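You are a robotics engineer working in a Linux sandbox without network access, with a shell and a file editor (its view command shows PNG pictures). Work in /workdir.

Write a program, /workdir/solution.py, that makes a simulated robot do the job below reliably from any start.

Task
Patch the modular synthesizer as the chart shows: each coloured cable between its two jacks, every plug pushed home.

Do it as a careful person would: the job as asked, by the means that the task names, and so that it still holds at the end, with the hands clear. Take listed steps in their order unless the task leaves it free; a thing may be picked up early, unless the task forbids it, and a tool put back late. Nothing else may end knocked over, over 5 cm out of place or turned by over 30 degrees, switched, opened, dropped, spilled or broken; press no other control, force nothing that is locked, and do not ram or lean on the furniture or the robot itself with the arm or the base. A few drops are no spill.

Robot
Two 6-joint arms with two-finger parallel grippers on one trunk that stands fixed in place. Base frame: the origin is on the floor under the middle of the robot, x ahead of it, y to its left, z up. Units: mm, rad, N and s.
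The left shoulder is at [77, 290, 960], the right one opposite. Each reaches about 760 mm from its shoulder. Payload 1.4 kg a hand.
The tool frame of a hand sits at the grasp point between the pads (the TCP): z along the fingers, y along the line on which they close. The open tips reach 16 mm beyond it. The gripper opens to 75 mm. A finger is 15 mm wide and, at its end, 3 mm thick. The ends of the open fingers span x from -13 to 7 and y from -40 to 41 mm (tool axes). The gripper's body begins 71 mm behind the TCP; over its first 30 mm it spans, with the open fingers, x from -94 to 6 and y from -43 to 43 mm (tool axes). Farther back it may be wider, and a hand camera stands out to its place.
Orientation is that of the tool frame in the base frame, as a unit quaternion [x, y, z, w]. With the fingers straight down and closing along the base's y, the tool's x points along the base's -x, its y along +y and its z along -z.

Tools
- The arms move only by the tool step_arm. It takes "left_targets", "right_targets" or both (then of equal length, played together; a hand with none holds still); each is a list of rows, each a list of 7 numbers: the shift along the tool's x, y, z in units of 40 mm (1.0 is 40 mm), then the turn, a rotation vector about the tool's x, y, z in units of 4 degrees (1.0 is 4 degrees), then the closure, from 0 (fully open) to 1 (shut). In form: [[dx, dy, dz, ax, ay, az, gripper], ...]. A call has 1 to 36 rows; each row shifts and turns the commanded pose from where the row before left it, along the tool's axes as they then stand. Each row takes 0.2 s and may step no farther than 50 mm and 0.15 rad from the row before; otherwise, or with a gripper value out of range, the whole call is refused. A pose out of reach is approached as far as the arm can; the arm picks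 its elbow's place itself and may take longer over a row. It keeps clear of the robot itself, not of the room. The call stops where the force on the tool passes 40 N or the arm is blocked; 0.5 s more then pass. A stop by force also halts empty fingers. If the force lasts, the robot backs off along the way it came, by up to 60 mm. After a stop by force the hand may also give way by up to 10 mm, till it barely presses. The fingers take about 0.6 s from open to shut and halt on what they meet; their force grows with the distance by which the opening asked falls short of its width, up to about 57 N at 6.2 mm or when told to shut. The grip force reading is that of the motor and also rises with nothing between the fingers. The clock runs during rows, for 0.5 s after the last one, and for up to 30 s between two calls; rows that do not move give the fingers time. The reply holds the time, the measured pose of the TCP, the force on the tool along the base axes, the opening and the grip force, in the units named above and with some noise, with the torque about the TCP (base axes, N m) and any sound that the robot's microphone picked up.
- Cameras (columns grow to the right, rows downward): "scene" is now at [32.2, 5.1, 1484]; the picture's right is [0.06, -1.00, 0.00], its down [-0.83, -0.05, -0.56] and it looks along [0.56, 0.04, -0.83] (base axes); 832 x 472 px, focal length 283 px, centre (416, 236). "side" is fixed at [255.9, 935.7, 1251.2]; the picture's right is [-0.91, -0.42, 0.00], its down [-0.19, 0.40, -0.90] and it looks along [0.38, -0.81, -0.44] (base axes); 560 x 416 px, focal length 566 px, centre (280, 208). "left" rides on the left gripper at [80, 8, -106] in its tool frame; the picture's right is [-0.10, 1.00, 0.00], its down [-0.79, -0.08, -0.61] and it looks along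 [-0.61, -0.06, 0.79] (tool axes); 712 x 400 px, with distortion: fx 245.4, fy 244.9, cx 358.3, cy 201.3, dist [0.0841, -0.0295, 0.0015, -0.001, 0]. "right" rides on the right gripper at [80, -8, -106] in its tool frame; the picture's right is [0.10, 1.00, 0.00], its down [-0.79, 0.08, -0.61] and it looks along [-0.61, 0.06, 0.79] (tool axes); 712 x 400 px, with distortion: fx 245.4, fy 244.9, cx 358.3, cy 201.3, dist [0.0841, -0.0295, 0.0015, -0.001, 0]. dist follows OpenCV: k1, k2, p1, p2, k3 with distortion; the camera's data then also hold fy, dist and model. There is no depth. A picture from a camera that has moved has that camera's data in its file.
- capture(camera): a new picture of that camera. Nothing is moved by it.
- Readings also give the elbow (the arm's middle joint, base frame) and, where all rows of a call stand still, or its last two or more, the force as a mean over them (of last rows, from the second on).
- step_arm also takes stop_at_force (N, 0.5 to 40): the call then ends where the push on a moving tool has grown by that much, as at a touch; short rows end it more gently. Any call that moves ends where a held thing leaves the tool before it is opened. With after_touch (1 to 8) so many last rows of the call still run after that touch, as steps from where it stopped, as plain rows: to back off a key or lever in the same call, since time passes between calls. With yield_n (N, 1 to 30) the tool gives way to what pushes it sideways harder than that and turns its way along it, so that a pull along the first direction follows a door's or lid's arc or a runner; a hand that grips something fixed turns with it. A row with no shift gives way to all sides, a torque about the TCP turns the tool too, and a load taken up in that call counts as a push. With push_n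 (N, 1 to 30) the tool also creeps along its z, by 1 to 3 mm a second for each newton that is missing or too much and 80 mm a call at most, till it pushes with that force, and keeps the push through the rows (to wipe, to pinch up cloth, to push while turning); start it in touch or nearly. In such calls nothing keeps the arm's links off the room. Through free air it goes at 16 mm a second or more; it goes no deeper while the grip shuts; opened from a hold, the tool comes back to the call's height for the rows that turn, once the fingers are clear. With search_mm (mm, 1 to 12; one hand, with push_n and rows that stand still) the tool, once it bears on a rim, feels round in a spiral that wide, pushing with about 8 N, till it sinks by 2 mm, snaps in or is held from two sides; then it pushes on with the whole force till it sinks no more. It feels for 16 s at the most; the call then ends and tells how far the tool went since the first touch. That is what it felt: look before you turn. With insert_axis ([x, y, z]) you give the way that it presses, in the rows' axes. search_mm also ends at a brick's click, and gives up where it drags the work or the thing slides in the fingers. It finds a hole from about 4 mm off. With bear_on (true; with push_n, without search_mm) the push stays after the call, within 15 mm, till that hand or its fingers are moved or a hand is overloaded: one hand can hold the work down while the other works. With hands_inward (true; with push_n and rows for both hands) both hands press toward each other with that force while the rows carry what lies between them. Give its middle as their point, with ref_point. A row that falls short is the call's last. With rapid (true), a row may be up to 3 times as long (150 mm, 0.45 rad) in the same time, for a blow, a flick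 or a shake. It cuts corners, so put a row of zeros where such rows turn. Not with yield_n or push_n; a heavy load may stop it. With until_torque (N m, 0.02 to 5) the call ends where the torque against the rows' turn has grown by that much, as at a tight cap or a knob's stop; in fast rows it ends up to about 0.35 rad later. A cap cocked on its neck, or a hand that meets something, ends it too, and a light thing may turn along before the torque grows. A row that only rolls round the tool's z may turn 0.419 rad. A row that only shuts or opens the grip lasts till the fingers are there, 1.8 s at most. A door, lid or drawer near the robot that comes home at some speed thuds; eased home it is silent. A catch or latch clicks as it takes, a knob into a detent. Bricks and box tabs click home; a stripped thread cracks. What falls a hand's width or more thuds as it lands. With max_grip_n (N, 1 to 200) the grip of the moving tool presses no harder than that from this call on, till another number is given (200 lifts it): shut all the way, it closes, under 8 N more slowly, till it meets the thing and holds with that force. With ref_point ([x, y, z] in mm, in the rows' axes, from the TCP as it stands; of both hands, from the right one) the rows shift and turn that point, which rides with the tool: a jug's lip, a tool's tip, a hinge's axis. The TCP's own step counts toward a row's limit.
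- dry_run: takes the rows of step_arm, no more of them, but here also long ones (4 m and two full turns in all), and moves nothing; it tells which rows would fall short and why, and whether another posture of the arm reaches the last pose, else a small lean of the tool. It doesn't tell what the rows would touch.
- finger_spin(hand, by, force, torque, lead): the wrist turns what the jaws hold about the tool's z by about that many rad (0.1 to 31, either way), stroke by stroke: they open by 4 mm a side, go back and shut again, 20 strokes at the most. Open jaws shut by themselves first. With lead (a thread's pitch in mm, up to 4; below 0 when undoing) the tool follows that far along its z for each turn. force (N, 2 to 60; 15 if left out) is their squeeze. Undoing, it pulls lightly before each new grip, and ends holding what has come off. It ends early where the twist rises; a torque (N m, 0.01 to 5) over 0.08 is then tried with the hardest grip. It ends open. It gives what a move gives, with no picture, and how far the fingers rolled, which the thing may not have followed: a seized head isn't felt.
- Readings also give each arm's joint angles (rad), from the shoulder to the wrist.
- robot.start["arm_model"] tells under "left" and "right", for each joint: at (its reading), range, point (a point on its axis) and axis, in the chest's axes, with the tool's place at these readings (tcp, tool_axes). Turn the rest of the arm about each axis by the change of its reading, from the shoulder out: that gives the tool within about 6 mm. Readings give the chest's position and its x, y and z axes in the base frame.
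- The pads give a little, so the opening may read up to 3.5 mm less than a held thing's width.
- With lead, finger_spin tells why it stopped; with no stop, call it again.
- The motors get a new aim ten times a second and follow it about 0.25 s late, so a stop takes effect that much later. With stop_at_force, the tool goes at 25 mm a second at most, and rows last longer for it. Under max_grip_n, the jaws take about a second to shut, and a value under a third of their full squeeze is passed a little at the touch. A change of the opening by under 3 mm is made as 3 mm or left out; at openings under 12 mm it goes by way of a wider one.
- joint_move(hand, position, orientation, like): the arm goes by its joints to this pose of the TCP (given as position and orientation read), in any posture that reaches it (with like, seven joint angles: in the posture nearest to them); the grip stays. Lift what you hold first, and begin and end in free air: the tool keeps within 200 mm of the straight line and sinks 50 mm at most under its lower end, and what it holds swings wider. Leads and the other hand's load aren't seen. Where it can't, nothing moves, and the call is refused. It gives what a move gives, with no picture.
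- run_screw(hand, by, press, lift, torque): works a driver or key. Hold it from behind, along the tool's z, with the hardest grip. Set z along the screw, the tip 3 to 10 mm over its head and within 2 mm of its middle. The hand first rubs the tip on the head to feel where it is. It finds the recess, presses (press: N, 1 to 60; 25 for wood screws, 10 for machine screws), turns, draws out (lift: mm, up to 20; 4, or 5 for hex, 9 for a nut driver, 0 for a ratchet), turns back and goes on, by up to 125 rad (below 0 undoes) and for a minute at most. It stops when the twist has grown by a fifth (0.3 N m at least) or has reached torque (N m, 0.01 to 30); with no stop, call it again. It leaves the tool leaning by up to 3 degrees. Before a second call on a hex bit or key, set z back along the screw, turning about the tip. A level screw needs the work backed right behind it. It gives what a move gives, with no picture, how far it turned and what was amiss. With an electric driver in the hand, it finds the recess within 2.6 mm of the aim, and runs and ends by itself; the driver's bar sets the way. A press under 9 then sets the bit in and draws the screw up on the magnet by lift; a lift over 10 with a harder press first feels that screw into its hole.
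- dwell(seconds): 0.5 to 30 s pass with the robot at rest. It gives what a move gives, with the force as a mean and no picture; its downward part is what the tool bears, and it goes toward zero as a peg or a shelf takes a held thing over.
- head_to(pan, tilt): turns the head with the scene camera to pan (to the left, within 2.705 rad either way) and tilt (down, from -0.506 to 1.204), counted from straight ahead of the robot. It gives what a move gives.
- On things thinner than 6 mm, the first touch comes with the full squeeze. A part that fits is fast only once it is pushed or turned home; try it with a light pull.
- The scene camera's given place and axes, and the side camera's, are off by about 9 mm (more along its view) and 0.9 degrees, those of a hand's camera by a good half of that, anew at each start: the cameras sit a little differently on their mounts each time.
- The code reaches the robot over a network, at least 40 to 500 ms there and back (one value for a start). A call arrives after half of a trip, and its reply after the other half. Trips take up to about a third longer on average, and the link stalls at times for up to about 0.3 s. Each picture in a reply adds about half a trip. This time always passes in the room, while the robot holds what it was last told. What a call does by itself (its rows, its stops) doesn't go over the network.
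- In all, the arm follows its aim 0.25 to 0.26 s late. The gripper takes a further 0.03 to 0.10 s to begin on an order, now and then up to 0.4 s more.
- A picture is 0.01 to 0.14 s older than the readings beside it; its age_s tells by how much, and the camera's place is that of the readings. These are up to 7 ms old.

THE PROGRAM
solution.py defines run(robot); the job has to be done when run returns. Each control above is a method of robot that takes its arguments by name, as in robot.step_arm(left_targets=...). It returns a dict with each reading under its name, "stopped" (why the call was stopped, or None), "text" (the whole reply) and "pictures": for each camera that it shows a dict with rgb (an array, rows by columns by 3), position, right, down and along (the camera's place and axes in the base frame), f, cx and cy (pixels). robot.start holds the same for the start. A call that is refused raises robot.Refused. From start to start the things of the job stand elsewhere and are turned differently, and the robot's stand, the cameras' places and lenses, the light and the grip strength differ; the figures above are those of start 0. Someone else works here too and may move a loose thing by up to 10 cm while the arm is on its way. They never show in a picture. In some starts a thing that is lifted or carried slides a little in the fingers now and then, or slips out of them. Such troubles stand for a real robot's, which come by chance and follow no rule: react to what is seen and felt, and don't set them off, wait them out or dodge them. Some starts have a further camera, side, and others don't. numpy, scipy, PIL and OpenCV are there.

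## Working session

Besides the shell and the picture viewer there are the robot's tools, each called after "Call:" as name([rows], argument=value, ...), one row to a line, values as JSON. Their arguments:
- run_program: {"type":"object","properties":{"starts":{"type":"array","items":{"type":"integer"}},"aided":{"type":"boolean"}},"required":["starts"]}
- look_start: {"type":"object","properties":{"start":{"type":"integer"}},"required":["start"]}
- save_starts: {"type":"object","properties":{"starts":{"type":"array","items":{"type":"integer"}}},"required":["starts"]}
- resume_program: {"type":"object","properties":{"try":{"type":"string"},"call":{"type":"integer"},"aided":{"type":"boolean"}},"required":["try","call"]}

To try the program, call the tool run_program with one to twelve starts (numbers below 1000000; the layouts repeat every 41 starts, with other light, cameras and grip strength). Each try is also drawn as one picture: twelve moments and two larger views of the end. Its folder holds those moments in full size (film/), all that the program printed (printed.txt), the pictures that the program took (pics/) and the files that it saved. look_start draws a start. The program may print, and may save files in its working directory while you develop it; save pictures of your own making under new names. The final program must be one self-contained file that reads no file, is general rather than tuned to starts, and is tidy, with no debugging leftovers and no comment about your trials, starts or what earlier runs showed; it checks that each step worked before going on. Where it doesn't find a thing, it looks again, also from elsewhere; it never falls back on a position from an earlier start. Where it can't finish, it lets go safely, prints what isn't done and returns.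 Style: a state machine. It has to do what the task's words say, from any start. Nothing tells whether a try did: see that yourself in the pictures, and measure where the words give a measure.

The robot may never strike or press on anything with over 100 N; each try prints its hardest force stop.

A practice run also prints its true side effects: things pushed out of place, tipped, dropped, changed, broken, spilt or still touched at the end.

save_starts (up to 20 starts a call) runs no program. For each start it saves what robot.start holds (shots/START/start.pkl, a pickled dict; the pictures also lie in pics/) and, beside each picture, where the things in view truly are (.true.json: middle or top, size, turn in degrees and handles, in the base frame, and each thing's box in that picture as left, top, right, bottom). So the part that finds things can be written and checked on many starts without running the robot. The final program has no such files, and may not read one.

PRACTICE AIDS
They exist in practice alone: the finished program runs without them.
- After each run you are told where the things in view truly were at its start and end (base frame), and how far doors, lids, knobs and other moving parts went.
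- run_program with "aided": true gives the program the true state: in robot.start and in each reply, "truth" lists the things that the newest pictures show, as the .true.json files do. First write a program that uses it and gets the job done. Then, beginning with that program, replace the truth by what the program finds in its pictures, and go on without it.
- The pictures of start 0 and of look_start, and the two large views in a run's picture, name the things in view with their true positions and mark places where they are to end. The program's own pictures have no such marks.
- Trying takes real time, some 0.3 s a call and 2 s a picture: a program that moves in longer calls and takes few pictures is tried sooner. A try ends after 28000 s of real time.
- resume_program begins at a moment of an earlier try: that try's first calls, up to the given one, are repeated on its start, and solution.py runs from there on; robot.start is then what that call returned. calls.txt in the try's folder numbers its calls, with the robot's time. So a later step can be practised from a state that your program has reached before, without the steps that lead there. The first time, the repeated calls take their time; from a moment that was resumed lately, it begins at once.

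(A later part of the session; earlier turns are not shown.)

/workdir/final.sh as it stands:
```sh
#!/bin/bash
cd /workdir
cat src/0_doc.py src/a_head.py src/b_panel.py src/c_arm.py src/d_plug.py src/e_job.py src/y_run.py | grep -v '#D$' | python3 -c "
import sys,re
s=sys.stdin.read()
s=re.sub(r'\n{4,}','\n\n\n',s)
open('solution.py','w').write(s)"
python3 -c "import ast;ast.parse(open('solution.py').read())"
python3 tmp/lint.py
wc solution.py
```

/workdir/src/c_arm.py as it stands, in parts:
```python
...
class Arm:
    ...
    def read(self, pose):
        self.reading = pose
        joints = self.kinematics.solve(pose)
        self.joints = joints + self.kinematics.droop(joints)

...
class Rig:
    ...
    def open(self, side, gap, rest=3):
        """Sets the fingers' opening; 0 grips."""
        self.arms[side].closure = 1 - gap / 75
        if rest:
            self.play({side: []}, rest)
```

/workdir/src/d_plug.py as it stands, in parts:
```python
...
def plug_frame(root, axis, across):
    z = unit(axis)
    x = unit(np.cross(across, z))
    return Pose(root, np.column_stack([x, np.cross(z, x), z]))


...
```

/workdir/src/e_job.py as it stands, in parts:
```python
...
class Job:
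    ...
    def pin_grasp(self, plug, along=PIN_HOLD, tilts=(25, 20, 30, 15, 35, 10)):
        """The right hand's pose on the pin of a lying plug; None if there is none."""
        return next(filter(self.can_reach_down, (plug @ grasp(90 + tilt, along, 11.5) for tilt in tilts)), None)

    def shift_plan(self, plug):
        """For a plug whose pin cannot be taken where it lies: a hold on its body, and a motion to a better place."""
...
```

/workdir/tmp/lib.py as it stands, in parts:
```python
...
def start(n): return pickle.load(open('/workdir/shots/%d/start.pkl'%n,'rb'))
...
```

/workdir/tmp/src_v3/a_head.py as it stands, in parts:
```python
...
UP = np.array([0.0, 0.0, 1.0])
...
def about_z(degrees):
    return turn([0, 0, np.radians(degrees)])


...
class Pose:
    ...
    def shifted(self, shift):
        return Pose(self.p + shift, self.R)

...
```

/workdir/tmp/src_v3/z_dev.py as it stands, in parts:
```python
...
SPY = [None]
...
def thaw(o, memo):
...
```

```bash
cd /workdir && cat > tmp/t23.py <<'EOF'
import sys,os,glob,json,re
import numpy as np,pickle
rows={}
for d in sorted(glob.glob('/workdir/shots/*')):
    s=int(d.split('/')[-1]); T={}
    for f in glob.glob(d+'/pics/*.true.json'):
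        for t in json.load(open(f))['things']: T[(t['name'],tuple(t.get('centre',[0])))]=t
    P={c:sorted([t for (n,_),t in T.items() if n==c+' mini plug'],key=lambda t:-t['centre'][1]) for c in ('green','yellow','red','purple','blue')}
    allp=[(i*70+j*36,t) for i,c in enumerate(P) if len(P[c])==2 for j,t in enumerate(P[c])]
    if not allp: print('none',s); continue
    off,t=allp[0]; yaw=t['yaw']; u=np.array([np.cos(np.radians(yaw)),np.sin(np.radians(yaw))])
    g=np.array(t['centre'][:2])-off*u
    K=[t['centre'][:2] for (n,_),t in T.items() if n=='modular gain knob']
    rows[s%41]=(g,yaw,K)
for k in sorted(rows): print(k,np.round(rows[k][0]),rows[k][1],rows[k][2],round(np.hypot(*(rows[k][0]-[77,-290]))))
pickle.dump(rows,open('/workdir/tmp/layouts.pk','wb'))
EOF
python3 tmp/t23.py
```

```text
0 [482. 117.] -90.0 [[604.0, 214.0]] 574
1 [430.  48.] -87.0 [[504.0, 155.0]] 489
2 [399. 104.] -90.0 [[510.0, 242.0]] 509
3 [372.   8.] -94.0 [[499.0, 143.0]] 419
4 [426. 136.] -89.0 [[494.0, 225.0]] 551
5 [480.  62.] -89.0 [[502.0, 158.0]] 535
6 [469. 123.] -98.0 [] 569
7 [377. 140.] -89.0 [] 524
8 [409. 111.] -88.0 [] 521
9 [410.  28.] -89.0 [[477.0, 129.0]] 460
10 [431.  65.] -90.0 [[523.0, 147.0]] 501
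11 [405.  98.] -87.0 [] 508
12 [437. 129.] -93.0 [[547.0, 243.0]] 552
13 [439.   2.] -83.0 [[618.0, 141.0]] 465
14 [492.  63.] -94.0 [[541.0, 161.0]] 545
15 [510.  49.] -89.0 [[531.0, 163.0]] 550
16 [431. 152.] -98.0 [[497.0, 251.0]] 566
17 [466.  54.] -85.0 [[588.0, 150.0]] 519
18 [442.  63.] -83.0 [] 508
19 [416.  19.] -88.0 [[491.0, 143.0]] 459
20 [359. 121.] -84.0 [[521.0, 233.0]] 498
21 [441. 119.] -91.0 [[477.0, 201.0]] 548
22 [420. 128.] -99.0 [[510.0, 218.0]] 541
23 [387. 135.] -102.0 [] 526
24 [467. 145.] -89.0 [] 584
25 [389.  17.] -83.0 [[484.0, 147.0]] 438
26 [380.   4.] -88.0 [] 422
27 [451.  52.] -88.0 [[548.0, 187.0]] 507
28 [378.  19.] -85.0 [] 431
29 [476.  60.] -90.0 [[601.0, 154.0]] 531
30 [430.   2.] -87.0 [] 458
31 [349. 103.] -79.0 [] 478
32 [340.  51.] -98.0 [] 431
33 [371.  64.] -93.0 [] 460
34 [348.  30.] -91.0 [] 419
35 [427. 125.] -90.0 [[562.0, 225.0]] 543
36 [394.  64.] -82.0 [[520.0, 199.0]] 475
37 [382. 156.] -84.0 [] 540
38 [417.  51.] -77.0 [[600.0, 176.0]] 482
39 [488.  64.] -93.0 [[569.0, 167.0]] 542
```

```bash
cd /workdir && cat > tmp/t24.py <<'EOF'
import sys,os,glob,json,re
src=''.join(open('/workdir/src/'+f).read() for f in ('a_head.py','b_panel.py','c_arm.py','d_plug.py','e_job.py','z_dev.py'))
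exec(src)
def log(*a): pass
SPY[0]=None
def lying(x,y,h,z=754): 
    ax=about_z(h)[:,0]; return plug_frame([x,y,z],ax,np.cross(ax,UP))
rows=pickle.load(open('/workdir/tmp/layouts.pk','rb'))
jobs=[]
for d in sorted(glob.glob('/workdir/runs/03[78]_start*')+glob.glob('/workdir/runs/04[03]_start*')):
    f=sorted(glob.glob(d+'/ck_*_find.pk'))
    if f:
        j=thaw(pickle.load(open(f[0],'rb'))[2],{}); j.known.panel_guess=j.known.panel_guess.shifted([0,300,0]); jobs.append(j)
print(len(jobs))
for k,(g,yaw,_) in sorted(rows.items(),key=lambda r:-np.hypot(*(r[1][0]-[77,-290])))[:16]:
    h=yaw+270; ax=about_z(h)[:2,0]; u=about_z(yaw)[:2,0]; out=''
    for j in jobs:
        for o in (0,36):
            p=lying(*(g+11*ax+o*u),h); out+='P' if j.pin_grasp(p) else 's' if j.shift_plan(p) else '.'
        out+=' '
    print('%2d'%k,round(np.hypot(*(g-[77,-290]))),yaw,out)
EOF
time python3 tmp/t24.py
```

```text
24
24 584 -89.0 PP PP PP PP PP PP PP PP PP PP PP PP PP PP PP PP PP PP PP PP PP PP PP PP 
 0 574 -90.0 PP PP PP PP PP PP PP PP PP PP PP PP PP PP PP PP PP PP PP PP PP PP PP PP 
 6 569 -98.0 PP PP PP PP .P PP PP PP PP PP PP PP PP PP PP PP PP PP PP PP PP PP PP PP 
16 566 -98.0 PP PP PP .P .P PP PP PP .P PP PP .P PP PP .P PP .P PP PP PP .P .P PP .P 
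12 552 -93.0 PP PP PP PP PP PP PP PP PP PP PP PP PP PP PP PP PP PP PP PP PP PP PP PP 
 4 551 -89.0 PP PP PP PP PP PP PP PP PP PP PP PP PP PP PP PP PP PP PP PP PP PP PP PP 
15 550 -89.0 PP PP PP PP PP PP PP PP PP PP PP PP PP PP PP PP PP PP PP PP PP PP PP PP 
21 548 -91.0 PP PP PP PP PP PP PP PP PP PP PP PP PP PP PP PP PP PP PP PP PP PP PP PP 
14 545 -94.0 PP PP PP PP PP PP PP PP PP PP PP PP PP PP PP PP PP PP PP PP PP PP PP PP 
35 543 -90.0 PP PP PP PP PP PP PP PP PP PP PP PP PP PP PP PP PP PP PP PP PP PP PP PP 
39 542 -93.0 PP PP PP PP PP PP PP PP PP PP PP PP PP PP PP PP PP PP PP PP PP PP PP PP 
22 541 -99.0 PP PP PP PP PP PP PP PP PP PP PP PP PP PP PP PP PP PP PP PP PP PP PP PP 
37 540 -84.0 PP PP PP PP PP PP PP PP PP PP PP PP PP PP PP PP PP PP PP PP PP PP PP PP 
 5 535 -89.0 PP PP PP PP PP PP PP PP PP PP PP PP PP PP PP PP PP PP PP PP PP PP PP PP 
29 531 -90.0 PP PP PP PP PP PP PP PP PP PP PP PP PP PP PP PP PP PP PP PP PP PP PP PP 
23 526 -102.0 PP PP PP PP PP PP PP PP PP PP PP PP PP PP PP PP PP PP PP PP PP PP PP PP 
real	0m1.251s
user	0m1.368s
sys	0m0.049s
```

```bash
cd /workdir && python3 - <<'EOF'
L=[l.split() for l in open('/workdir/runs/042_start190548/calls.txt')]
t=[float(l[1]) for l in L]
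print(' '.join('%s:%.1f%s'%(L[i][0],t[i]-t[i-1],'c' if L[i][3]=='capture' else '') for i in range(36,len(L)) if 225<i<400))
EOF
W=170 bash tmp/L 43 190548 37 500 "gap |#.*(stopp|force)" | grep -v snap | head -30
```

```text
227:2.6 228:0.4c 229:2.2 230:1.1 231:1.0 232:1.1 233:2.0 234:1.4 235:1.8 236:4.6 237:0.4c 238:3.5 239:1.3 240:1.3 241:1.2 242:1.1 243:2.2 244:1.9 245:1.5 246:1.4 247:1.3 248:1.1 249:1.2 250:1.2 251:2.2 252:1.9 253:1.8 254:1.9 255:3.4 256:2.1 257:0.4c 258:3.5 259:1.1 260:0.5c 261:1.5 262:3.0 263:0.5c 264:1.5 265:1.2 266:1.1 267:1.2 268:2.2 269:0.5c 270:1.4 271:1.1 272:1.1 273:1.2 274:1.1 275:1.1 276:2.8 277:3.4 278:2.7 279:1.3 280:2.4 281:0.6c 282:2.3 283:3.0 284:0.4c 285:2.6 286:0.5c 287:2.5 288:1.4 289:1.0 290:2.0 291:1.5 292:1.8 293:2.7 294:2.3 295:0.5c 296:3.5 297:1.1 298:0.4c 299:1.7 300:2.8 301:0.5c 302:1.4 303:1.1 304:1.3 305:1.2 306:1.1 307:1.0 308:1.3 309:2.0 310:0.3c 311:1.5 312:1.3 313:1.0 314:1.1 315:1.2 316:1.1 317:2.3 318:0.4c 319:1.4 320:1.2 321:1.2 322:1.1 323:1.2 324:1.2 325:1.2 326:2.6 327:3.5 328:2.8 329:1.5 330:2.2 331:0.5c 332:2.1 333:4.0 334:0.4c 335:2.6 336:0.4c 337:2.8 338:1.7 339:1.2 340:2.1 341:1.9 342:1.8 343:4.6 344:0.4c 345:2.7 346:0.3c 347:2.4 348:1.1 349:1.1 350:1.9 351:1.5 352:1.6 353:4.5 354:0.5c 355:3.2 356:1.3 357:1.2 358:1.1 359:1.0 360:2.1 361:2.0 362:1.6 363:2.0 364:3.3 365:2.0 366:0.5c 367:3.6 368:1.1 369:0.3c 370:1.8 371:2.9 372:0.4c 373:1.6 374:1.1 375:1.2 376:1.2 377:1.1 378:2.5 379:3.4 380:2.6 381:1.6 382:2.3 383:0.4c 384:2.5 385:3.6 386:0.5c 387:2.6 388:0.4c 389:2.3 390:1.3 391:1.2 392:1.1 393:1.9 394:1.5 395:1.7 396:2.9 397:2.2 398:0.5c 399:3.6 400:1.1
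[48 t114] gap 2.0 [-1.96 0.96 -1.4 ]
[67 t148] gap 2.0 [ 1.74 -1.22 -1.92]
[130 t262] gap 2.0 [-2.41 1.25 -0.29]
[149 t296] gap 2.0 [-0.74 0.41 -0.65]
[224 t427] gap 2.0 [-0.98 -1.04 -0.45]
[242 t462] gap 2.0 [-1.89 0.43 -0.6 ]
[315 t586] gap 2.0 [-2.19 -0.86 0.09]
[333 t620] gap 2.0 [-1.58 1.17 -0.02]
[394 t730] gap 8.4 [-3.64 0.34 0.54]
[401 t741] gap 2.0 [-0.27 -1.05 -0.9 ]
[420 t776] gap 2.0 [ 0.28 -0.25 -1.2 ]
```

```bash
cd /workdir && python3 - <<'EOF'
L=[l.split() for l in open('/workdir/runs/042_start190548/calls.txt')]
t=[float(l[1]) for l in L]
s=''
for i in range(37,len(L)):
    if 225<i<400: continue
    s+=('c%s\n'%L[i][0] if L[i][3]=='capture' else '%.1f '%(t[i]-t[i-1]))
print(' | '.join(x for x in s.split('\n')))
EOF
```

```text
2.3 c39 | 3.9 c41 | 3.6 1.8 1.3 1.4 1.6 2.5 2.0 1.7 4.6 c51 | 2.6 c53 | 2.3 1.3 1.9 1.6 1.7 3.1 c60 | 2.7 1.7 1.3 1.1 1.1 2.0 2.0 1.7 1.9 3.2 2.1 c72 | 3.6 1.1 c75 | 1.8 2.8 c78 | 1.5 1.1 2.5 3.4 2.5 1.6 2.4 c86 | 2.1 3.4 c89 | 2.9 c91 | 2.4 1.3 1.9 1.5 1.7 3.1 2.2 c99 | 3.6 1.1 c102 | 1.8 2.9 c105 | 1.5 1.2 1.4 1.1 3.0 3.7 3.3 1.6 2.3 c115 | 2.1 3.0 c118 | 3.1 c120 | 2.9 1.3 1.2 1.1 1.1 2.4 1.9 1.7 4.5 c130 | 2.6 c132 | 2.3 1.1 1.9 1.8 1.6 3.8 c139 | 2.6 1.3 1.3 1.1 2.2 2.2 1.7 1.9 3.7 2.1 c150 | 3.5 1.2 c153 | 1.5 3.0 c156 | 1.5 1.2 1.1 1.1 2.7 3.6 2.8 1.6 2.3 c166 | 2.2 2.8 c169 | 2.6 c171 | 2.5 1.3 1.9 1.6 1.7 2.7 2.1 c179 | 3.7 1.1 c182 | 1.7 3.0 c185 | 1.5 1.1 1.1 1.2 2.4 c191 | 1.7 1.1 1.3 1.1 1.1 1.3 2.9 3.7 3.1 2.4 2.4 c203 | 2.3 4.4 c206 | 2.9 c208 | 3.0 1.5 1.1 1.1 1.1 2.1 1.9 1.5 1.5 1.3 1.1 1.2 1.2 2.2 1.9 1.7 4.5 c226 | c401 | 1.9 2.7 c404 | 1.7 1.0 1.2 2.4 3.1 2.3 1.5 2.3 c413 | 2.4 4.3 c416 | 2.8 c418 | 3.0 1.5 1.4 2.1 1.5 1.8 4.3 c426 | 2.7 c428 | 2.3 1.3 1.2 1.1 1.9 1.5 1.8 4.8 c437 | 3.5 1.3 1.3 2.0 2.0 1.8 1.9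 3.1 2.1 c447 | 3.7 1.0 c450 | 1.6 2.7 c453 | 1.4 1.2 1.3 1.0 1.1 2.6 3.2 2.3 1.5 2.3 c464 | 2.2 3.3 c467 | 2.5 c469 | 2.4 1.3 1.1 1.1 1.9 1.5 1.7 3.0 2.1 c479 | 3.9 1.0 c482 | 1.9 2.8 c485 | 1.6 1.1 1.2 1.1 1.1 1.1 1.2 2.6 3.3 2.6 1.6 2.4 c498 | 2.3 4.3 2.1 c502 | 3.4 c504 | 3.6 c506 | 2.7 2.9 1.6 1.7 
```

```bash
cd /workdir && cat > solution.py <<'EOF'
def run(robot):
    print(robot.start["text"])
EOF
```

```text
(no output)
```

Call:
resume_program(try="042_start190548", call=201)

```text
start 190548: the program ran to its end; ended at 388 s after 0 calls; force stops 0; side effects: none; picture: runs/044_start190548/film.png
truly, at the start (base frame, mm): yellow synth cable middle [551.0, 29.0, 751.0]; yellow mini plug middle [440.0, 49.0, 754.0], turned -91.0 degrees; yellow mini plug middle [439.0, 13.0, 754.0], turned -91.0 degrees; red synth cable middle [549.0, -41.0, 751.0]; red mini plug middle [439.0, -21.0, 754.0], turned -91.0 degrees; red mini plug middle [438.0, -57.0, 754.0], turned -91.0 degrees; blue synth cable middle [547.0, -181.0, 751.0]; blue mini plug middle [437.0, -161.0, 754.0], turned -91.0 degrees; blue mini plug middle [436.0, -197.0, 754.0], turned -91.0 degrees; green synth cable middle [552.0, 99.0, 751.0]; green mini plug middle [441.0, 119.0, 754.0], turned -91.0 degrees; green mini plug middle [440.0, 83.0, 754.0], turned -91.0 degrees; purple synth cable middle [548.0, -111.0, 751.0]; purple mini plug middle [438.0, -91.0, 754.0], turned -91.0 degrees; purple mini plug middle [437.0, -127.0, 754.0], turned -91.0 degrees; modular gain knob middle [477.0, 201.0, 796.0], turned to 218.0 degrees (shut 0.0, open 270.0)
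truly, at the end (base frame, mm): yellow synth cable middle [511.0, 458.0, 829.0]; yellow mini plug middle [438.0, 429.0, 799.0], turned -8.0 degrees; yellow mini plug middle [452.0, 494.0, 799.0], turned 55.0 degrees; red synth cable middle [549.0, -41.0, 751.0]; red mini plug middle [439.0, -21.0, 754.0], turned -91.0 degrees; red mini plug middle [438.0, -57.0, 754.0], turned -91.0 degrees; blue synth cable middle [547.0, -181.0, 751.0]; blue mini plug middle [437.0, -161.0, 754.0], turned -91.0 degrees; blue mini plug middle [436.0, -197.0, 754.0], turned -91.0 degrees; green synth cable middle [491.0, 379.0, 817.0]; green mini plug middle [410.0, 300.0, 799.0], turned -11.0 degrees; green mini plug middle [490.0, 469.0, 799.0], turned 66.0 degrees; purple synth cable middle [548.0, -111.0, 751.0]; purple mini plug middle [438.0, -91.0, 754.0], turned -91.0 degrees; purple mini plug middle [437.0, -127.0, 754.0], turned -91.0 degrees; modular tempo knob middle [533.0, 459.0, 796.0], turned to 70.0 degrees (shut 0.0, open 270.0)
truly, parts that move: modular gain knob turns from 0 (shut) to 270 (open) degrees: 218 at the start, 218 to 218 on the way, 218 at the end; modular tune knob turns from 0 (shut) to 270 (open) degrees: 107 at the start, 107 to 107 on the way, 107 at the end; modular cutoff knob turns from 0 (shut) to 270 (open) degrees: 144 at the start, 144 to 144 on the way, 144 at the end; modular decay knob turns from 0 (shut) to 270 (open) degrees: 181 at the start, 181 to 181 on the way, 181 at the end; modular tempo knob turns from 0 (shut) to 270 (open) degrees: 70 at the start, 70 to 70 on the way, 70 at the end
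t: 387.4
left_position: [453.3, 492.0, 807.6]
left_orientation: [0.094, 0.974, -0.047, 0.203]
left_force: [-0.2, 0.9, 0.0]
left_mean force: [-0.2, -0.09, 0.34]
left_moment: [0.0, 0.01, 0.02]
left_finger_gap: 18.8
left_grasp_force: 0.1
left_joint angles: [-0.51, 0.651, 0.0, 1.663, 0.534, 1.265, -0.654]
left_elbow: [217.1, 388.0, 1170.0]
right_position: [426.0, 125.4, 920.8]
right_orientation: [-0.551, 0.572, 0.404, 0.455]
right_force: [-0.6, -0.4, 0.7]
right_mean force: [-0.04, 0.07, 0.02]
right_moment: [0.01, -0.01, 0.01]
right_finger_gap: 17.9
right_grasp_force: 0.0
right_joint angles: [0.667, 0.611, 0.0, 1.799, -0.457, 0.78, -0.318]
right_elbow: [195.0, -194.0, 1176.0]
left joints allow a turn about the tool's z of: [1.396, -2.793]
chest position: [0.1, -0.2, 959.9]
chest axes: [[1.0, 0.0, 0.0], [0.0, 1.0, 0.0], [0.0, 0.0, 1.0]]
head pan, tilt: [0.298, 0.801]
```

```bash
cd /workdir && cp tmp/final_v2.py solution.py
```

```text
(no output)
```

```bash
cd /workdir && cat > solution.py <<'EOF'
def run(robot):
    print([l for l in robot.start["text"].split("\n") if not l.startswith(("left_", "right_", "chest", "head"))])
EOF
```

```text
(no output)
```

Call:
resume_program(try="042_start190548", call=256)

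```text
start 190548: the program ran to its end; ended at 483 s after 0 calls; force stops 0; side effects: modular red a is still touched; modular red b is still touched; picture: runs/045_start190548/film.png
truly, at the start (base frame, mm): yellow synth cable middle [551.0, 29.0, 751.0]; yellow mini plug middle [440.0, 49.0, 754.0], turned -91.0 degrees; yellow mini plug middle [439.0, 13.0, 754.0], turned -91.0 degrees; red synth cable middle [549.0, -41.0, 751.0]; red mini plug middle [439.0, -21.0, 754.0], turned -91.0 degrees; red mini plug middle [438.0, -57.0, 754.0], turned -91.0 degrees; blue synth cable middle [547.0, -181.0, 751.0]; blue mini plug middle [437.0, -161.0, 754.0], turned -91.0 degrees; blue mini plug middle [436.0, -197.0, 754.0], turned -91.0 degrees; green synth cable middle [552.0, 99.0, 751.0]; green mini plug middle [441.0, 119.0, 754.0], turned -91.0 degrees; green mini plug middle [440.0, 83.0, 754.0], turned -91.0 degrees; purple synth cable middle [548.0, -111.0, 751.0]; purple mini plug middle [438.0, -91.0, 754.0], turned -91.0 degrees; purple mini plug middle [437.0, -127.0, 754.0], turned -91.0 degrees; modular gain knob middle [477.0, 201.0, 796.0], turned to 218.0 degrees (shut 0.0, open 270.0)
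truly, at the end (base frame, mm): yellow synth cable middle [511.0, 458.0, 829.0]; yellow mini plug middle [438.0, 429.0, 799.0], turned -8.0 degrees; yellow mini plug middle [452.0, 494.0, 799.0], turned 55.0 degrees; red synth cable middle [474.0, 307.0, 932.0]; red mini plug middle [409.0, 365.0, 883.0], turned -6.0 degrees; red mini plug middle [419.0, 197.0, 920.0], turned 45.0 degrees; blue synth cable middle [547.0, -181.0, 751.0]; blue mini plug middle [437.0, -161.0, 754.0], turned -91.0 degrees; blue mini plug middle [436.0, -197.0, 754.0], turned -91.0 degrees; green synth cable middle [491.0, 379.0, 817.0]; green mini plug middle [410.0, 300.0, 799.0], turned -11.0 degrees; green mini plug middle [490.0, 469.0, 799.0], turned 66.0 degrees; purple synth cable middle [548.0, -111.0, 751.0]; purple mini plug middle [438.0, -91.0, 754.0], turned -91.0 degrees; purple mini plug middle [437.0, -127.0, 754.0], turned -91.0 degrees; modular gain knob middle [477.0, 201.0, 796.0], turned to 218.0 degrees (shut 0.0, open 270.0)
truly, parts that move: modular gain knob turns from 0 (shut) to 270 (open) degrees: 218 at the start, 218 to 218 on the way, 218 at the end; modular tempo knob turns from 0 (shut) to 270 (open) degrees: 70 at the start, 70 to 70 on the way, 70 at the end
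['t: 482.9', "left joints allow a turn about the tool's z of: [1.571, -2.618]"]
```

```bash
cd /workdir && cp tmp/final_v2.py solution.py; grep -h "stops so far" -r runs/*/printed.txt runs/*/log.txt 2>/dev/null | head -3; grep -h "#.*40 N\|#.*passed" runs/03*/log.txt | cut -c1-260 | head
```

```text
left t 58.0 p [430.3 318.4 798. ] err [-3.37  0.8  18.29] [-0.25  5.81  0.01] F [-9.2, -1.2, 13.0] gap 8.4 57.9 ['stops so far: 1, the hardest at 40 N', 'stopped in row 3 (left hand): the force on the tool passed its limit at 40 N (the readings are from after the stop); the commanded pose is now the measured one'] w0.5
left t 59.0 p [430.4 318.9 797.6] err [-3.27  1.3  20.89] [-0.26  5.92  0.01] F [-9.9, 0.1, 20.5] gap 8.4 57.9 ['left hand out of reach, approached as far as the arm can: row 1 (row 1: joint 4 at its end (1 is at the shoulder); short by 20.0 mm and 0.105 rad)', 'stops so far: 1, the hardest at 40 N'] w0.3
left t 60.3 p [429.4 318.8 794.3] err [-4.27  1.2  20.59] [-0.31  6.32  0.01] F [-15.8, -0.3, 32.3] gap 8.4 57.9 ['stops so far: 1, the hardest at 40 N'] w0.5
[603 t892 w813]    # step_arm {} ['stopped in row 5 (right hand): the force on the tool passed its limit at 40 N (the readings are from after the stop); the commanded pose is now the measured one']
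[1031 t1729 w1589]    # step_arm {} ['stopped in row 6 (left hand): the force on the tool passed its limit at 40 N (the readings are from after the stop); the commanded pose is now the measured one']
```

```bash
cd /workdir && cat > solution.py <<'EOF'
def run(robot):
    print([l for l in robot.start["text"].split("\n") if not l.startswith(("left_", "right_", "chest", "head"))])
EOF
```

```text
(no output)
```

Call:
resume_program(try="042_start190548", call=383)

```text
start 190548: the program ran to its end; ended at 692 s after 0 calls; force stops 0; side effects: modular purple b is still touched; picture: runs/046_start190548/film.png
truly, at the start (base frame, mm): yellow synth cable middle [551.0, 29.0, 751.0]; yellow mini plug middle [440.0, 49.0, 754.0], turned -91.0 degrees; yellow mini plug middle [439.0, 13.0, 754.0], turned -91.0 degrees; red synth cable middle [549.0, -41.0, 751.0]; red mini plug middle [439.0, -21.0, 754.0], turned -91.0 degrees; red mini plug middle [438.0, -57.0, 754.0], turned -91.0 degrees; blue synth cable middle [547.0, -181.0, 751.0]; blue mini plug middle [437.0, -161.0, 754.0], turned -91.0 degrees; blue mini plug middle [436.0, -197.0, 754.0], turned -91.0 degrees; green synth cable middle [552.0, 99.0, 751.0]; green mini plug middle [441.0, 119.0, 754.0], turned -91.0 degrees; green mini plug middle [440.0, 83.0, 754.0], turned -91.0 degrees; purple synth cable middle [548.0, -111.0, 751.0]; purple mini plug middle [438.0, -91.0, 754.0], turned -91.0 degrees; purple mini plug middle [437.0, -127.0, 754.0], turned -91.0 degrees; modular gain knob middle [477.0, 201.0, 796.0], turned to 218.0 degrees (shut 0.0, open 270.0)
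truly, at the end (base frame, mm): yellow synth cable middle [511.0, 458.0, 829.0]; yellow mini plug middle [438.0, 429.0, 799.0], turned -8.0 degrees; yellow mini plug middle [452.0, 494.0, 799.0], turned 54.0 degrees; red synth cable middle [496.0, 387.0, 824.0]; red mini plug middle [424.0, 365.0, 799.0], turned -6.0 degrees; red mini plug middle [431.0, 397.0, 799.0], turned 54.0 degrees; blue synth cable middle [547.0, -181.0, 751.0]; blue mini plug middle [437.0, -161.0, 754.0], turned -91.0 degrees; blue mini plug middle [436.0, -197.0, 754.0], turned -91.0 degrees; green synth cable middle [491.0, 379.0, 817.0]; green mini plug middle [410.0, 300.0, 799.0], turned -10.0 degrees; green mini plug middle [490.0, 469.0, 799.0], turned 65.0 degrees; purple synth cable middle [489.0, 154.0, 896.0]; purple mini plug middle [434.0, 211.0, 799.0], turned -15.0 degrees; purple mini plug middle [428.0, 45.0, 921.0], turned 41.0 degrees; modular gain knob middle [477.0, 201.0, 796.0], turned to 218.0 degrees (shut 0.0, open 270.0)
truly, parts that move: modular gain knob turns from 0 (shut) to 270 (open) degrees: 218 at the start, 218 to 218 on the way, 218 at the end; modular tune knob turns from 0 (shut) to 270 (open) degrees: 107 at the start, 107 to 107 on the way, 107 at the end
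['taken']
```

Call:
resume_program(try="042_start190548", call=380)

```text
start 190548: the program ran to its end; ended at 688 s after 0 calls; force stops 0; side effects: modular purple a is still touched; modular purple b is still touched; picture: runs/047_start190548/film.png
truly, at the start (base frame, mm): yellow synth cable middle [551.0, 29.0, 751.0]; yellow mini plug middle [440.0, 49.0, 754.0], turned -91.0 degrees; yellow mini plug middle [439.0, 13.0, 754.0], turned -91.0 degrees; red synth cable middle [549.0, -41.0, 751.0]; red mini plug middle [439.0, -21.0, 754.0], turned -91.0 degrees; red mini plug middle [438.0, -57.0, 754.0], turned -91.0 degrees; blue synth cable middle [547.0, -181.0, 751.0]; blue mini plug middle [437.0, -161.0, 754.0], turned -91.0 degrees; blue mini plug middle [436.0, -197.0, 754.0], turned -91.0 degrees; green synth cable middle [552.0, 99.0, 751.0]; green mini plug middle [441.0, 119.0, 754.0], turned -91.0 degrees; green mini plug middle [440.0, 83.0, 754.0], turned -91.0 degrees; purple synth cable middle [548.0, -111.0, 751.0]; purple mini plug middle [438.0, -91.0, 754.0], turned -91.0 degrees; purple mini plug middle [437.0, -127.0, 754.0], turned -91.0 degrees; modular gain knob middle [477.0, 201.0, 796.0], turned to 218.0 degrees (shut 0.0, open 270.0)
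truly, at the end (base frame, mm): yellow synth cable middle [511.0, 458.0, 829.0]; yellow mini plug middle [438.0, 429.0, 799.0], turned -8.0 degrees; yellow mini plug middle [452.0, 494.0, 799.0], turned 54.0 degrees; red synth cable middle [496.0, 387.0, 824.0]; red mini plug middle [424.0, 365.0, 799.0], turned -6.0 degrees; red mini plug middle [431.0, 397.0, 799.0], turned 54.0 degrees; blue synth cable middle [547.0, -181.0, 751.0]; blue mini plug middle [437.0, -161.0, 754.0], turned -91.0 degrees; blue mini plug middle [436.0, -197.0, 754.0], turned -91.0 degrees; green synth cable middle [491.0, 379.0, 817.0]; green mini plug middle [410.0, 300.0, 799.0], turned -10.0 degrees; green mini plug middle [490.0, 469.0, 799.0], turned 65.0 degrees; purple synth cable middle [489.0, 153.0, 896.0]; purple mini plug middle [434.0, 211.0, 799.0], turned -15.0 degrees; purple mini plug middle [428.0, 45.0, 921.0], turned 41.0 degrees; modular gain knob middle [477.0, 201.0, 796.0], turned to 218.0 degrees (shut 0.0, open 270.0)
truly, parts that move: modular gain knob turns from 0 (shut) to 270 (open) degrees: 218 at the start, 218 to 218 on the way, 218 at the end; modular tune knob turns from 0 (shut) to 270 (open) degrees: 107 at the start, 107 to 107 on the way, 107 at the end
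['t: 687.7', "left joints allow a turn about the tool's z of: [2.094, -2.094]", "stopped in row 8 (left hand): the force on the tool changed by as much as was asked; the commanded pose now lies on the row's line, as far along as the tool got"]
```

Call:
resume_program(try="042_start190548", call=461)

```text
start 190548: the program ran to its end; ended at 834 s after 0 calls; force stops 1, the hardest at 40 N; side effects: modular blue a is still touched; modular blue b is still touched; picture: runs/048_start190548/film.png
truly, at the start (base frame, mm): yellow synth cable middle [551.0, 29.0, 751.0]; yellow mini plug middle [440.0, 49.0, 754.0], turned -91.0 degrees; yellow mini plug middle [439.0, 13.0, 754.0], turned -91.0 degrees; red synth cable middle [549.0, -41.0, 751.0]; red mini plug middle [439.0, -21.0, 754.0], turned -91.0 degrees; red mini plug middle [438.0, -57.0, 754.0], turned -91.0 degrees; blue synth cable middle [547.0, -181.0, 751.0]; blue mini plug middle [437.0, -161.0, 754.0], turned -91.0 degrees; blue mini plug middle [436.0, -197.0, 754.0], turned -91.0 degrees; green synth cable middle [552.0, 99.0, 751.0]; green mini plug middle [441.0, 119.0, 754.0], turned -91.0 degrees; green mini plug middle [440.0, 83.0, 754.0], turned -91.0 degrees; purple synth cable middle [548.0, -111.0, 751.0]; purple mini plug middle [438.0, -91.0, 754.0], turned -91.0 degrees; purple mini plug middle [437.0, -127.0, 754.0], turned -91.0 degrees; modular gain knob middle [477.0, 201.0, 796.0], turned to 218.0 degrees (shut 0.0, open 270.0)
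truly, at the end (base frame, mm): yellow synth cable middle [511.0, 458.0, 829.0]; yellow mini plug middle [438.0, 429.0, 799.0], turned -8.0 degrees; yellow mini plug middle [452.0, 494.0, 799.0], turned 53.0 degrees; red synth cable middle [496.0, 387.0, 824.0]; red mini plug middle [424.0, 365.0, 799.0], turned -5.0 degrees; red mini plug middle [431.0, 397.0, 799.0], turned 53.0 degrees; blue synth cable middle [452.0, 172.0, 888.0]; blue mini plug middle [397.0, 236.0, 799.0], turned -20.0 degrees; blue mini plug middle [389.0, 70.0, 921.0], turned 42.0 degrees; green synth cable middle [491.0, 379.0, 817.0]; green mini plug middle [411.0, 300.0, 799.0], turned -10.0 degrees; green mini plug middle [490.0, 469.0, 799.0], turned 65.0 degrees; purple synth cable middle [481.0, 266.0, 830.0]; purple mini plug middle [434.0, 211.0, 799.0], turned -14.0 degrees; purple mini plug middle [403.0, 268.0, 799.0], turned 56.0 degrees; modular gain knob middle [477.0, 201.0, 796.0], turned to 218.0 degrees (shut 0.0, open 270.0)
truly, parts that move: modular gain knob turns from 0 (shut) to 270 (open) degrees: 218 at the start, 218 to 218 on the way, 218 at the end; modular decay knob turns from 0 (shut) to 270 (open) degrees: 181 at the start, 181 to 181 on the way, 181 at the end
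['t: 833.3', "left joints allow a turn about the tool's z of: [2.094, -2.094]", 'stops so far: 1, the hardest at 40 N', "stopped in row 7 (left hand): the force on the tool changed by as much as was asked; the commanded pose now lies on the row's line, as far along as the tool got"]
```

Call:
resume_program(try="042_start190548", call=425)

```text
start 190548: the program ran to its end; ended at 770 s after 0 calls; force stops 1, the hardest at 40 N; side effects: modular blue a is still touched; picture: runs/049_start190548/film.png
truly, at the start (base frame, mm): yellow synth cable middle [551.0, 29.0, 751.0]; yellow mini plug middle [440.0, 49.0, 754.0], turned -91.0 degrees; yellow mini plug middle [439.0, 13.0, 754.0], turned -91.0 degrees; red synth cable middle [549.0, -41.0, 751.0]; red mini plug middle [439.0, -21.0, 754.0], turned -91.0 degrees; red mini plug middle [438.0, -57.0, 754.0], turned -91.0 degrees; blue synth cable middle [547.0, -181.0, 751.0]; blue mini plug middle [437.0, -161.0, 754.0], turned -91.0 degrees; blue mini plug middle [436.0, -197.0, 754.0], turned -91.0 degrees; green synth cable middle [552.0, 99.0, 751.0]; green mini plug middle [441.0, 119.0, 754.0], turned -91.0 degrees; green mini plug middle [440.0, 83.0, 754.0], turned -91.0 degrees; purple synth cable middle [548.0, -111.0, 751.0]; purple mini plug middle [438.0, -91.0, 754.0], turned -91.0 degrees; purple mini plug middle [437.0, -127.0, 754.0], turned -91.0 degrees; modular gain knob middle [477.0, 201.0, 796.0], turned to 218.0 degrees (shut 0.0, open 270.0)
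truly, at the end (base frame, mm): yellow synth cable middle [511.0, 458.0, 829.0]; yellow mini plug middle [438.0, 429.0, 799.0], turned -8.0 degrees; yellow mini plug middle [452.0, 494.0, 799.0], turned 53.0 degrees; red synth cable middle [496.0, 387.0, 824.0]; red mini plug middle [424.0, 365.0, 799.0], turned -5.0 degrees; red mini plug middle [431.0, 397.0, 799.0], turned 53.0 degrees; blue synth cable middle [543.0, -67.0, 790.0]; blue mini plug middle [501.0, -93.0, 851.0], turned -20.0 degrees; blue mini plug middle [459.0, -179.0, 754.0], turned -45.0 degrees; green synth cable middle [491.0, 379.0, 817.0]; green mini plug middle [411.0, 300.0, 799.0], turned -10.0 degrees; green mini plug middle [490.0, 469.0, 799.0], turned 65.0 degrees; purple synth cable middle [481.0, 266.0, 830.0]; purple mini plug middle [434.0, 211.0, 799.0], turned -15.0 degrees; purple mini plug middle [404.0, 268.0, 799.0], turned 57.0 degrees; cable board middle [523.0, -40.0, 744.0], turned -91.0 degrees
truly, parts that move: modular gain knob turns from 0 (shut) to 270 (open) degrees: 218 at the start, 218 to 218 on the way, 218 at the end; modular decay knob turns from 0 (shut) to 270 (open) degrees: 181 at the start, 181 to 181 on the way, 181 at the end
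['t: 770.3', "left joints allow a turn about the tool's z of: [2.793, -1.222]", "right joints allow a turn about the tool's z of: [2.967, -1.047]", 'stops so far: 1, the hardest at 40 N']
```

Call:
resume_program(try="042_start190548", call=410)

```text
start 190548: the program ran to its end; ended at 740 s after 0 calls; force stops 0; side effects: modular purple b is still touched; modular purple cable is still touched; picture: runs/050_start190548/film.png
truly, at the start (base frame, mm): yellow synth cable middle [551.0, 29.0, 751.0]; yellow mini plug middle [440.0, 49.0, 754.0], turned -91.0 degrees; yellow mini plug middle [439.0, 13.0, 754.0], turned -91.0 degrees; red synth cable middle [549.0, -41.0, 751.0]; red mini plug middle [439.0, -21.0, 754.0], turned -91.0 degrees; red mini plug middle [438.0, -57.0, 754.0], turned -91.0 degrees; blue synth cable middle [547.0, -181.0, 751.0]; blue mini plug middle [437.0, -161.0, 754.0], turned -91.0 degrees; blue mini plug middle [436.0, -197.0, 754.0], turned -91.0 degrees; green synth cable middle [552.0, 99.0, 751.0]; green mini plug middle [441.0, 119.0, 754.0], turned -91.0 degrees; green mini plug middle [440.0, 83.0, 754.0], turned -91.0 degrees; purple synth cable middle [548.0, -111.0, 751.0]; purple mini plug middle [438.0, -91.0, 754.0], turned -91.0 degrees; purple mini plug middle [437.0, -127.0, 754.0], turned -91.0 degrees; modular gain knob middle [477.0, 201.0, 796.0], turned to 218.0 degrees (shut 0.0, open 270.0)
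truly, at the end (base frame, mm): yellow synth cable middle [511.0, 458.0, 829.0]; yellow mini plug middle [438.0, 429.0, 799.0], turned -8.0 degrees; yellow mini plug middle [452.0, 494.0, 799.0], turned 53.0 degrees; red synth cable middle [496.0, 387.0, 824.0]; red mini plug middle [424.0, 365.0, 799.0], turned -5.0 degrees; red mini plug middle [431.0, 397.0, 799.0], turned 53.0 degrees; blue synth cable middle [547.0, -181.0, 751.0]; blue mini plug middle [437.0, -161.0, 754.0], turned -91.0 degrees; blue mini plug middle [436.0, -197.0, 754.0], turned -91.0 degrees; green synth cable middle [491.0, 379.0, 817.0]; green mini plug middle [411.0, 300.0, 799.0], turned -10.0 degrees; green mini plug middle [490.0, 469.0, 799.0], turned 65.0 degrees; purple synth cable middle [482.0, 263.0, 824.0]; purple mini plug middle [434.0, 211.0, 799.0], turned -15.0 degrees; purple mini plug middle [404.0, 268.0, 799.0], turned 57.0 degrees; modular decay knob middle [491.0, 266.0, 796.0], turned to 181.0 degrees (shut 0.0, open 270.0)
truly, parts that move: modular gain knob turns from 0 (shut) to 270 (open) degrees: 218 at the start, 218 to 218 on the way, 218 at the end; modular decay knob turns from 0 (shut) to 270 (open) degrees: 181 at the start, 181 to 181 on the way, 181 at the end
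['t: 740.1', "left joints allow a turn about the tool's z of: [1.92, -2.269]", "stopped in row 7 (left hand): the force on the tool changed by as much as was asked; the commanded pose now lies on the row's line, as far along as the tool got"]
```

Call:
resume_program(try="042_start190548", call=423)

```text
start 190548: the program ran to its end; ended at 764 s after 0 calls; force stops 1, the hardest at 40 N; side effects: modular blue a is still touched; picture: runs/051_start190548/film.png
truly, at the start (base frame, mm): yellow synth cable middle [551.0, 29.0, 751.0]; yellow mini plug middle [440.0, 49.0, 754.0], turned -91.0 degrees; yellow mini plug middle [439.0, 13.0, 754.0], turned -91.0 degrees; red synth cable middle [549.0, -41.0, 751.0]; red mini plug middle [439.0, -21.0, 754.0], turned -91.0 degrees; red mini plug middle [438.0, -57.0, 754.0], turned -91.0 degrees; blue synth cable middle [547.0, -181.0, 751.0]; blue mini plug middle [437.0, -161.0, 754.0], turned -91.0 degrees; blue mini plug middle [436.0, -197.0, 754.0], turned -91.0 degrees; green synth cable middle [552.0, 99.0, 751.0]; green mini plug middle [441.0, 119.0, 754.0], turned -91.0 degrees; green mini plug middle [440.0, 83.0, 754.0], turned -91.0 degrees; purple synth cable middle [548.0, -111.0, 751.0]; purple mini plug middle [438.0, -91.0, 754.0], turned -91.0 degrees; purple mini plug middle [437.0, -127.0, 754.0], turned -91.0 degrees; modular gain knob middle [477.0, 201.0, 796.0], turned to 218.0 degrees (shut 0.0, open 270.0)
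truly, at the end (base frame, mm): yellow synth cable middle [511.0, 458.0, 829.0]; yellow mini plug middle [438.0, 429.0, 799.0], turned -8.0 degrees; yellow mini plug middle [452.0, 494.0, 799.0], turned 53.0 degrees; red synth cable middle [496.0, 387.0, 824.0]; red mini plug middle [424.0, 365.0, 799.0], turned -5.0 degrees; red mini plug middle [431.0, 397.0, 799.0], turned 53.0 degrees; blue synth cable middle [548.0, -181.0, 751.0]; blue mini plug middle [438.0, -161.0, 754.0], turned -93.0 degrees; blue mini plug middle [436.0, -197.0, 754.0], turned -92.0 degrees; green synth cable middle [491.0, 379.0, 817.0]; green mini plug middle [411.0, 300.0, 799.0], turned -10.0 degrees; green mini plug middle [490.0, 469.0, 799.0], turned 65.0 degrees; purple synth cable middle [481.0, 266.0, 830.0]; purple mini plug middle [434.0, 211.0, 799.0], turned -15.0 degrees; purple mini plug middle [404.0, 268.0, 799.0], turned 57.0 degrees; cable board middle [523.0, -40.0, 744.0], turned -91.0 degrees
truly, parts that move: modular gain knob turns from 0 (shut) to 270 (open) degrees: 218 at the start, 218 to 218 on the way, 218 at the end; modular decay knob turns from 0 (shut) to 270 (open) degrees: 181 at the start, 181 to 181 on the way, 181 at the end
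['t: 764.2', "right joints allow a turn about the tool's z of: [1.745, -2.443]", 'stops so far: 1, the hardest at 40 N', 'stopped in row 2 (right hand): the force on the tool passed its limit at 40 N (the readings are from after the stop); the commanded pose is now the measured one']
```

```bash
cd /workdir && ./final.sh && cmp solution.py tmp/final_v2.py && echo same
```

```text
unused attr weight 905
undefined []
 1600  9383 79566 solution.py
same
```

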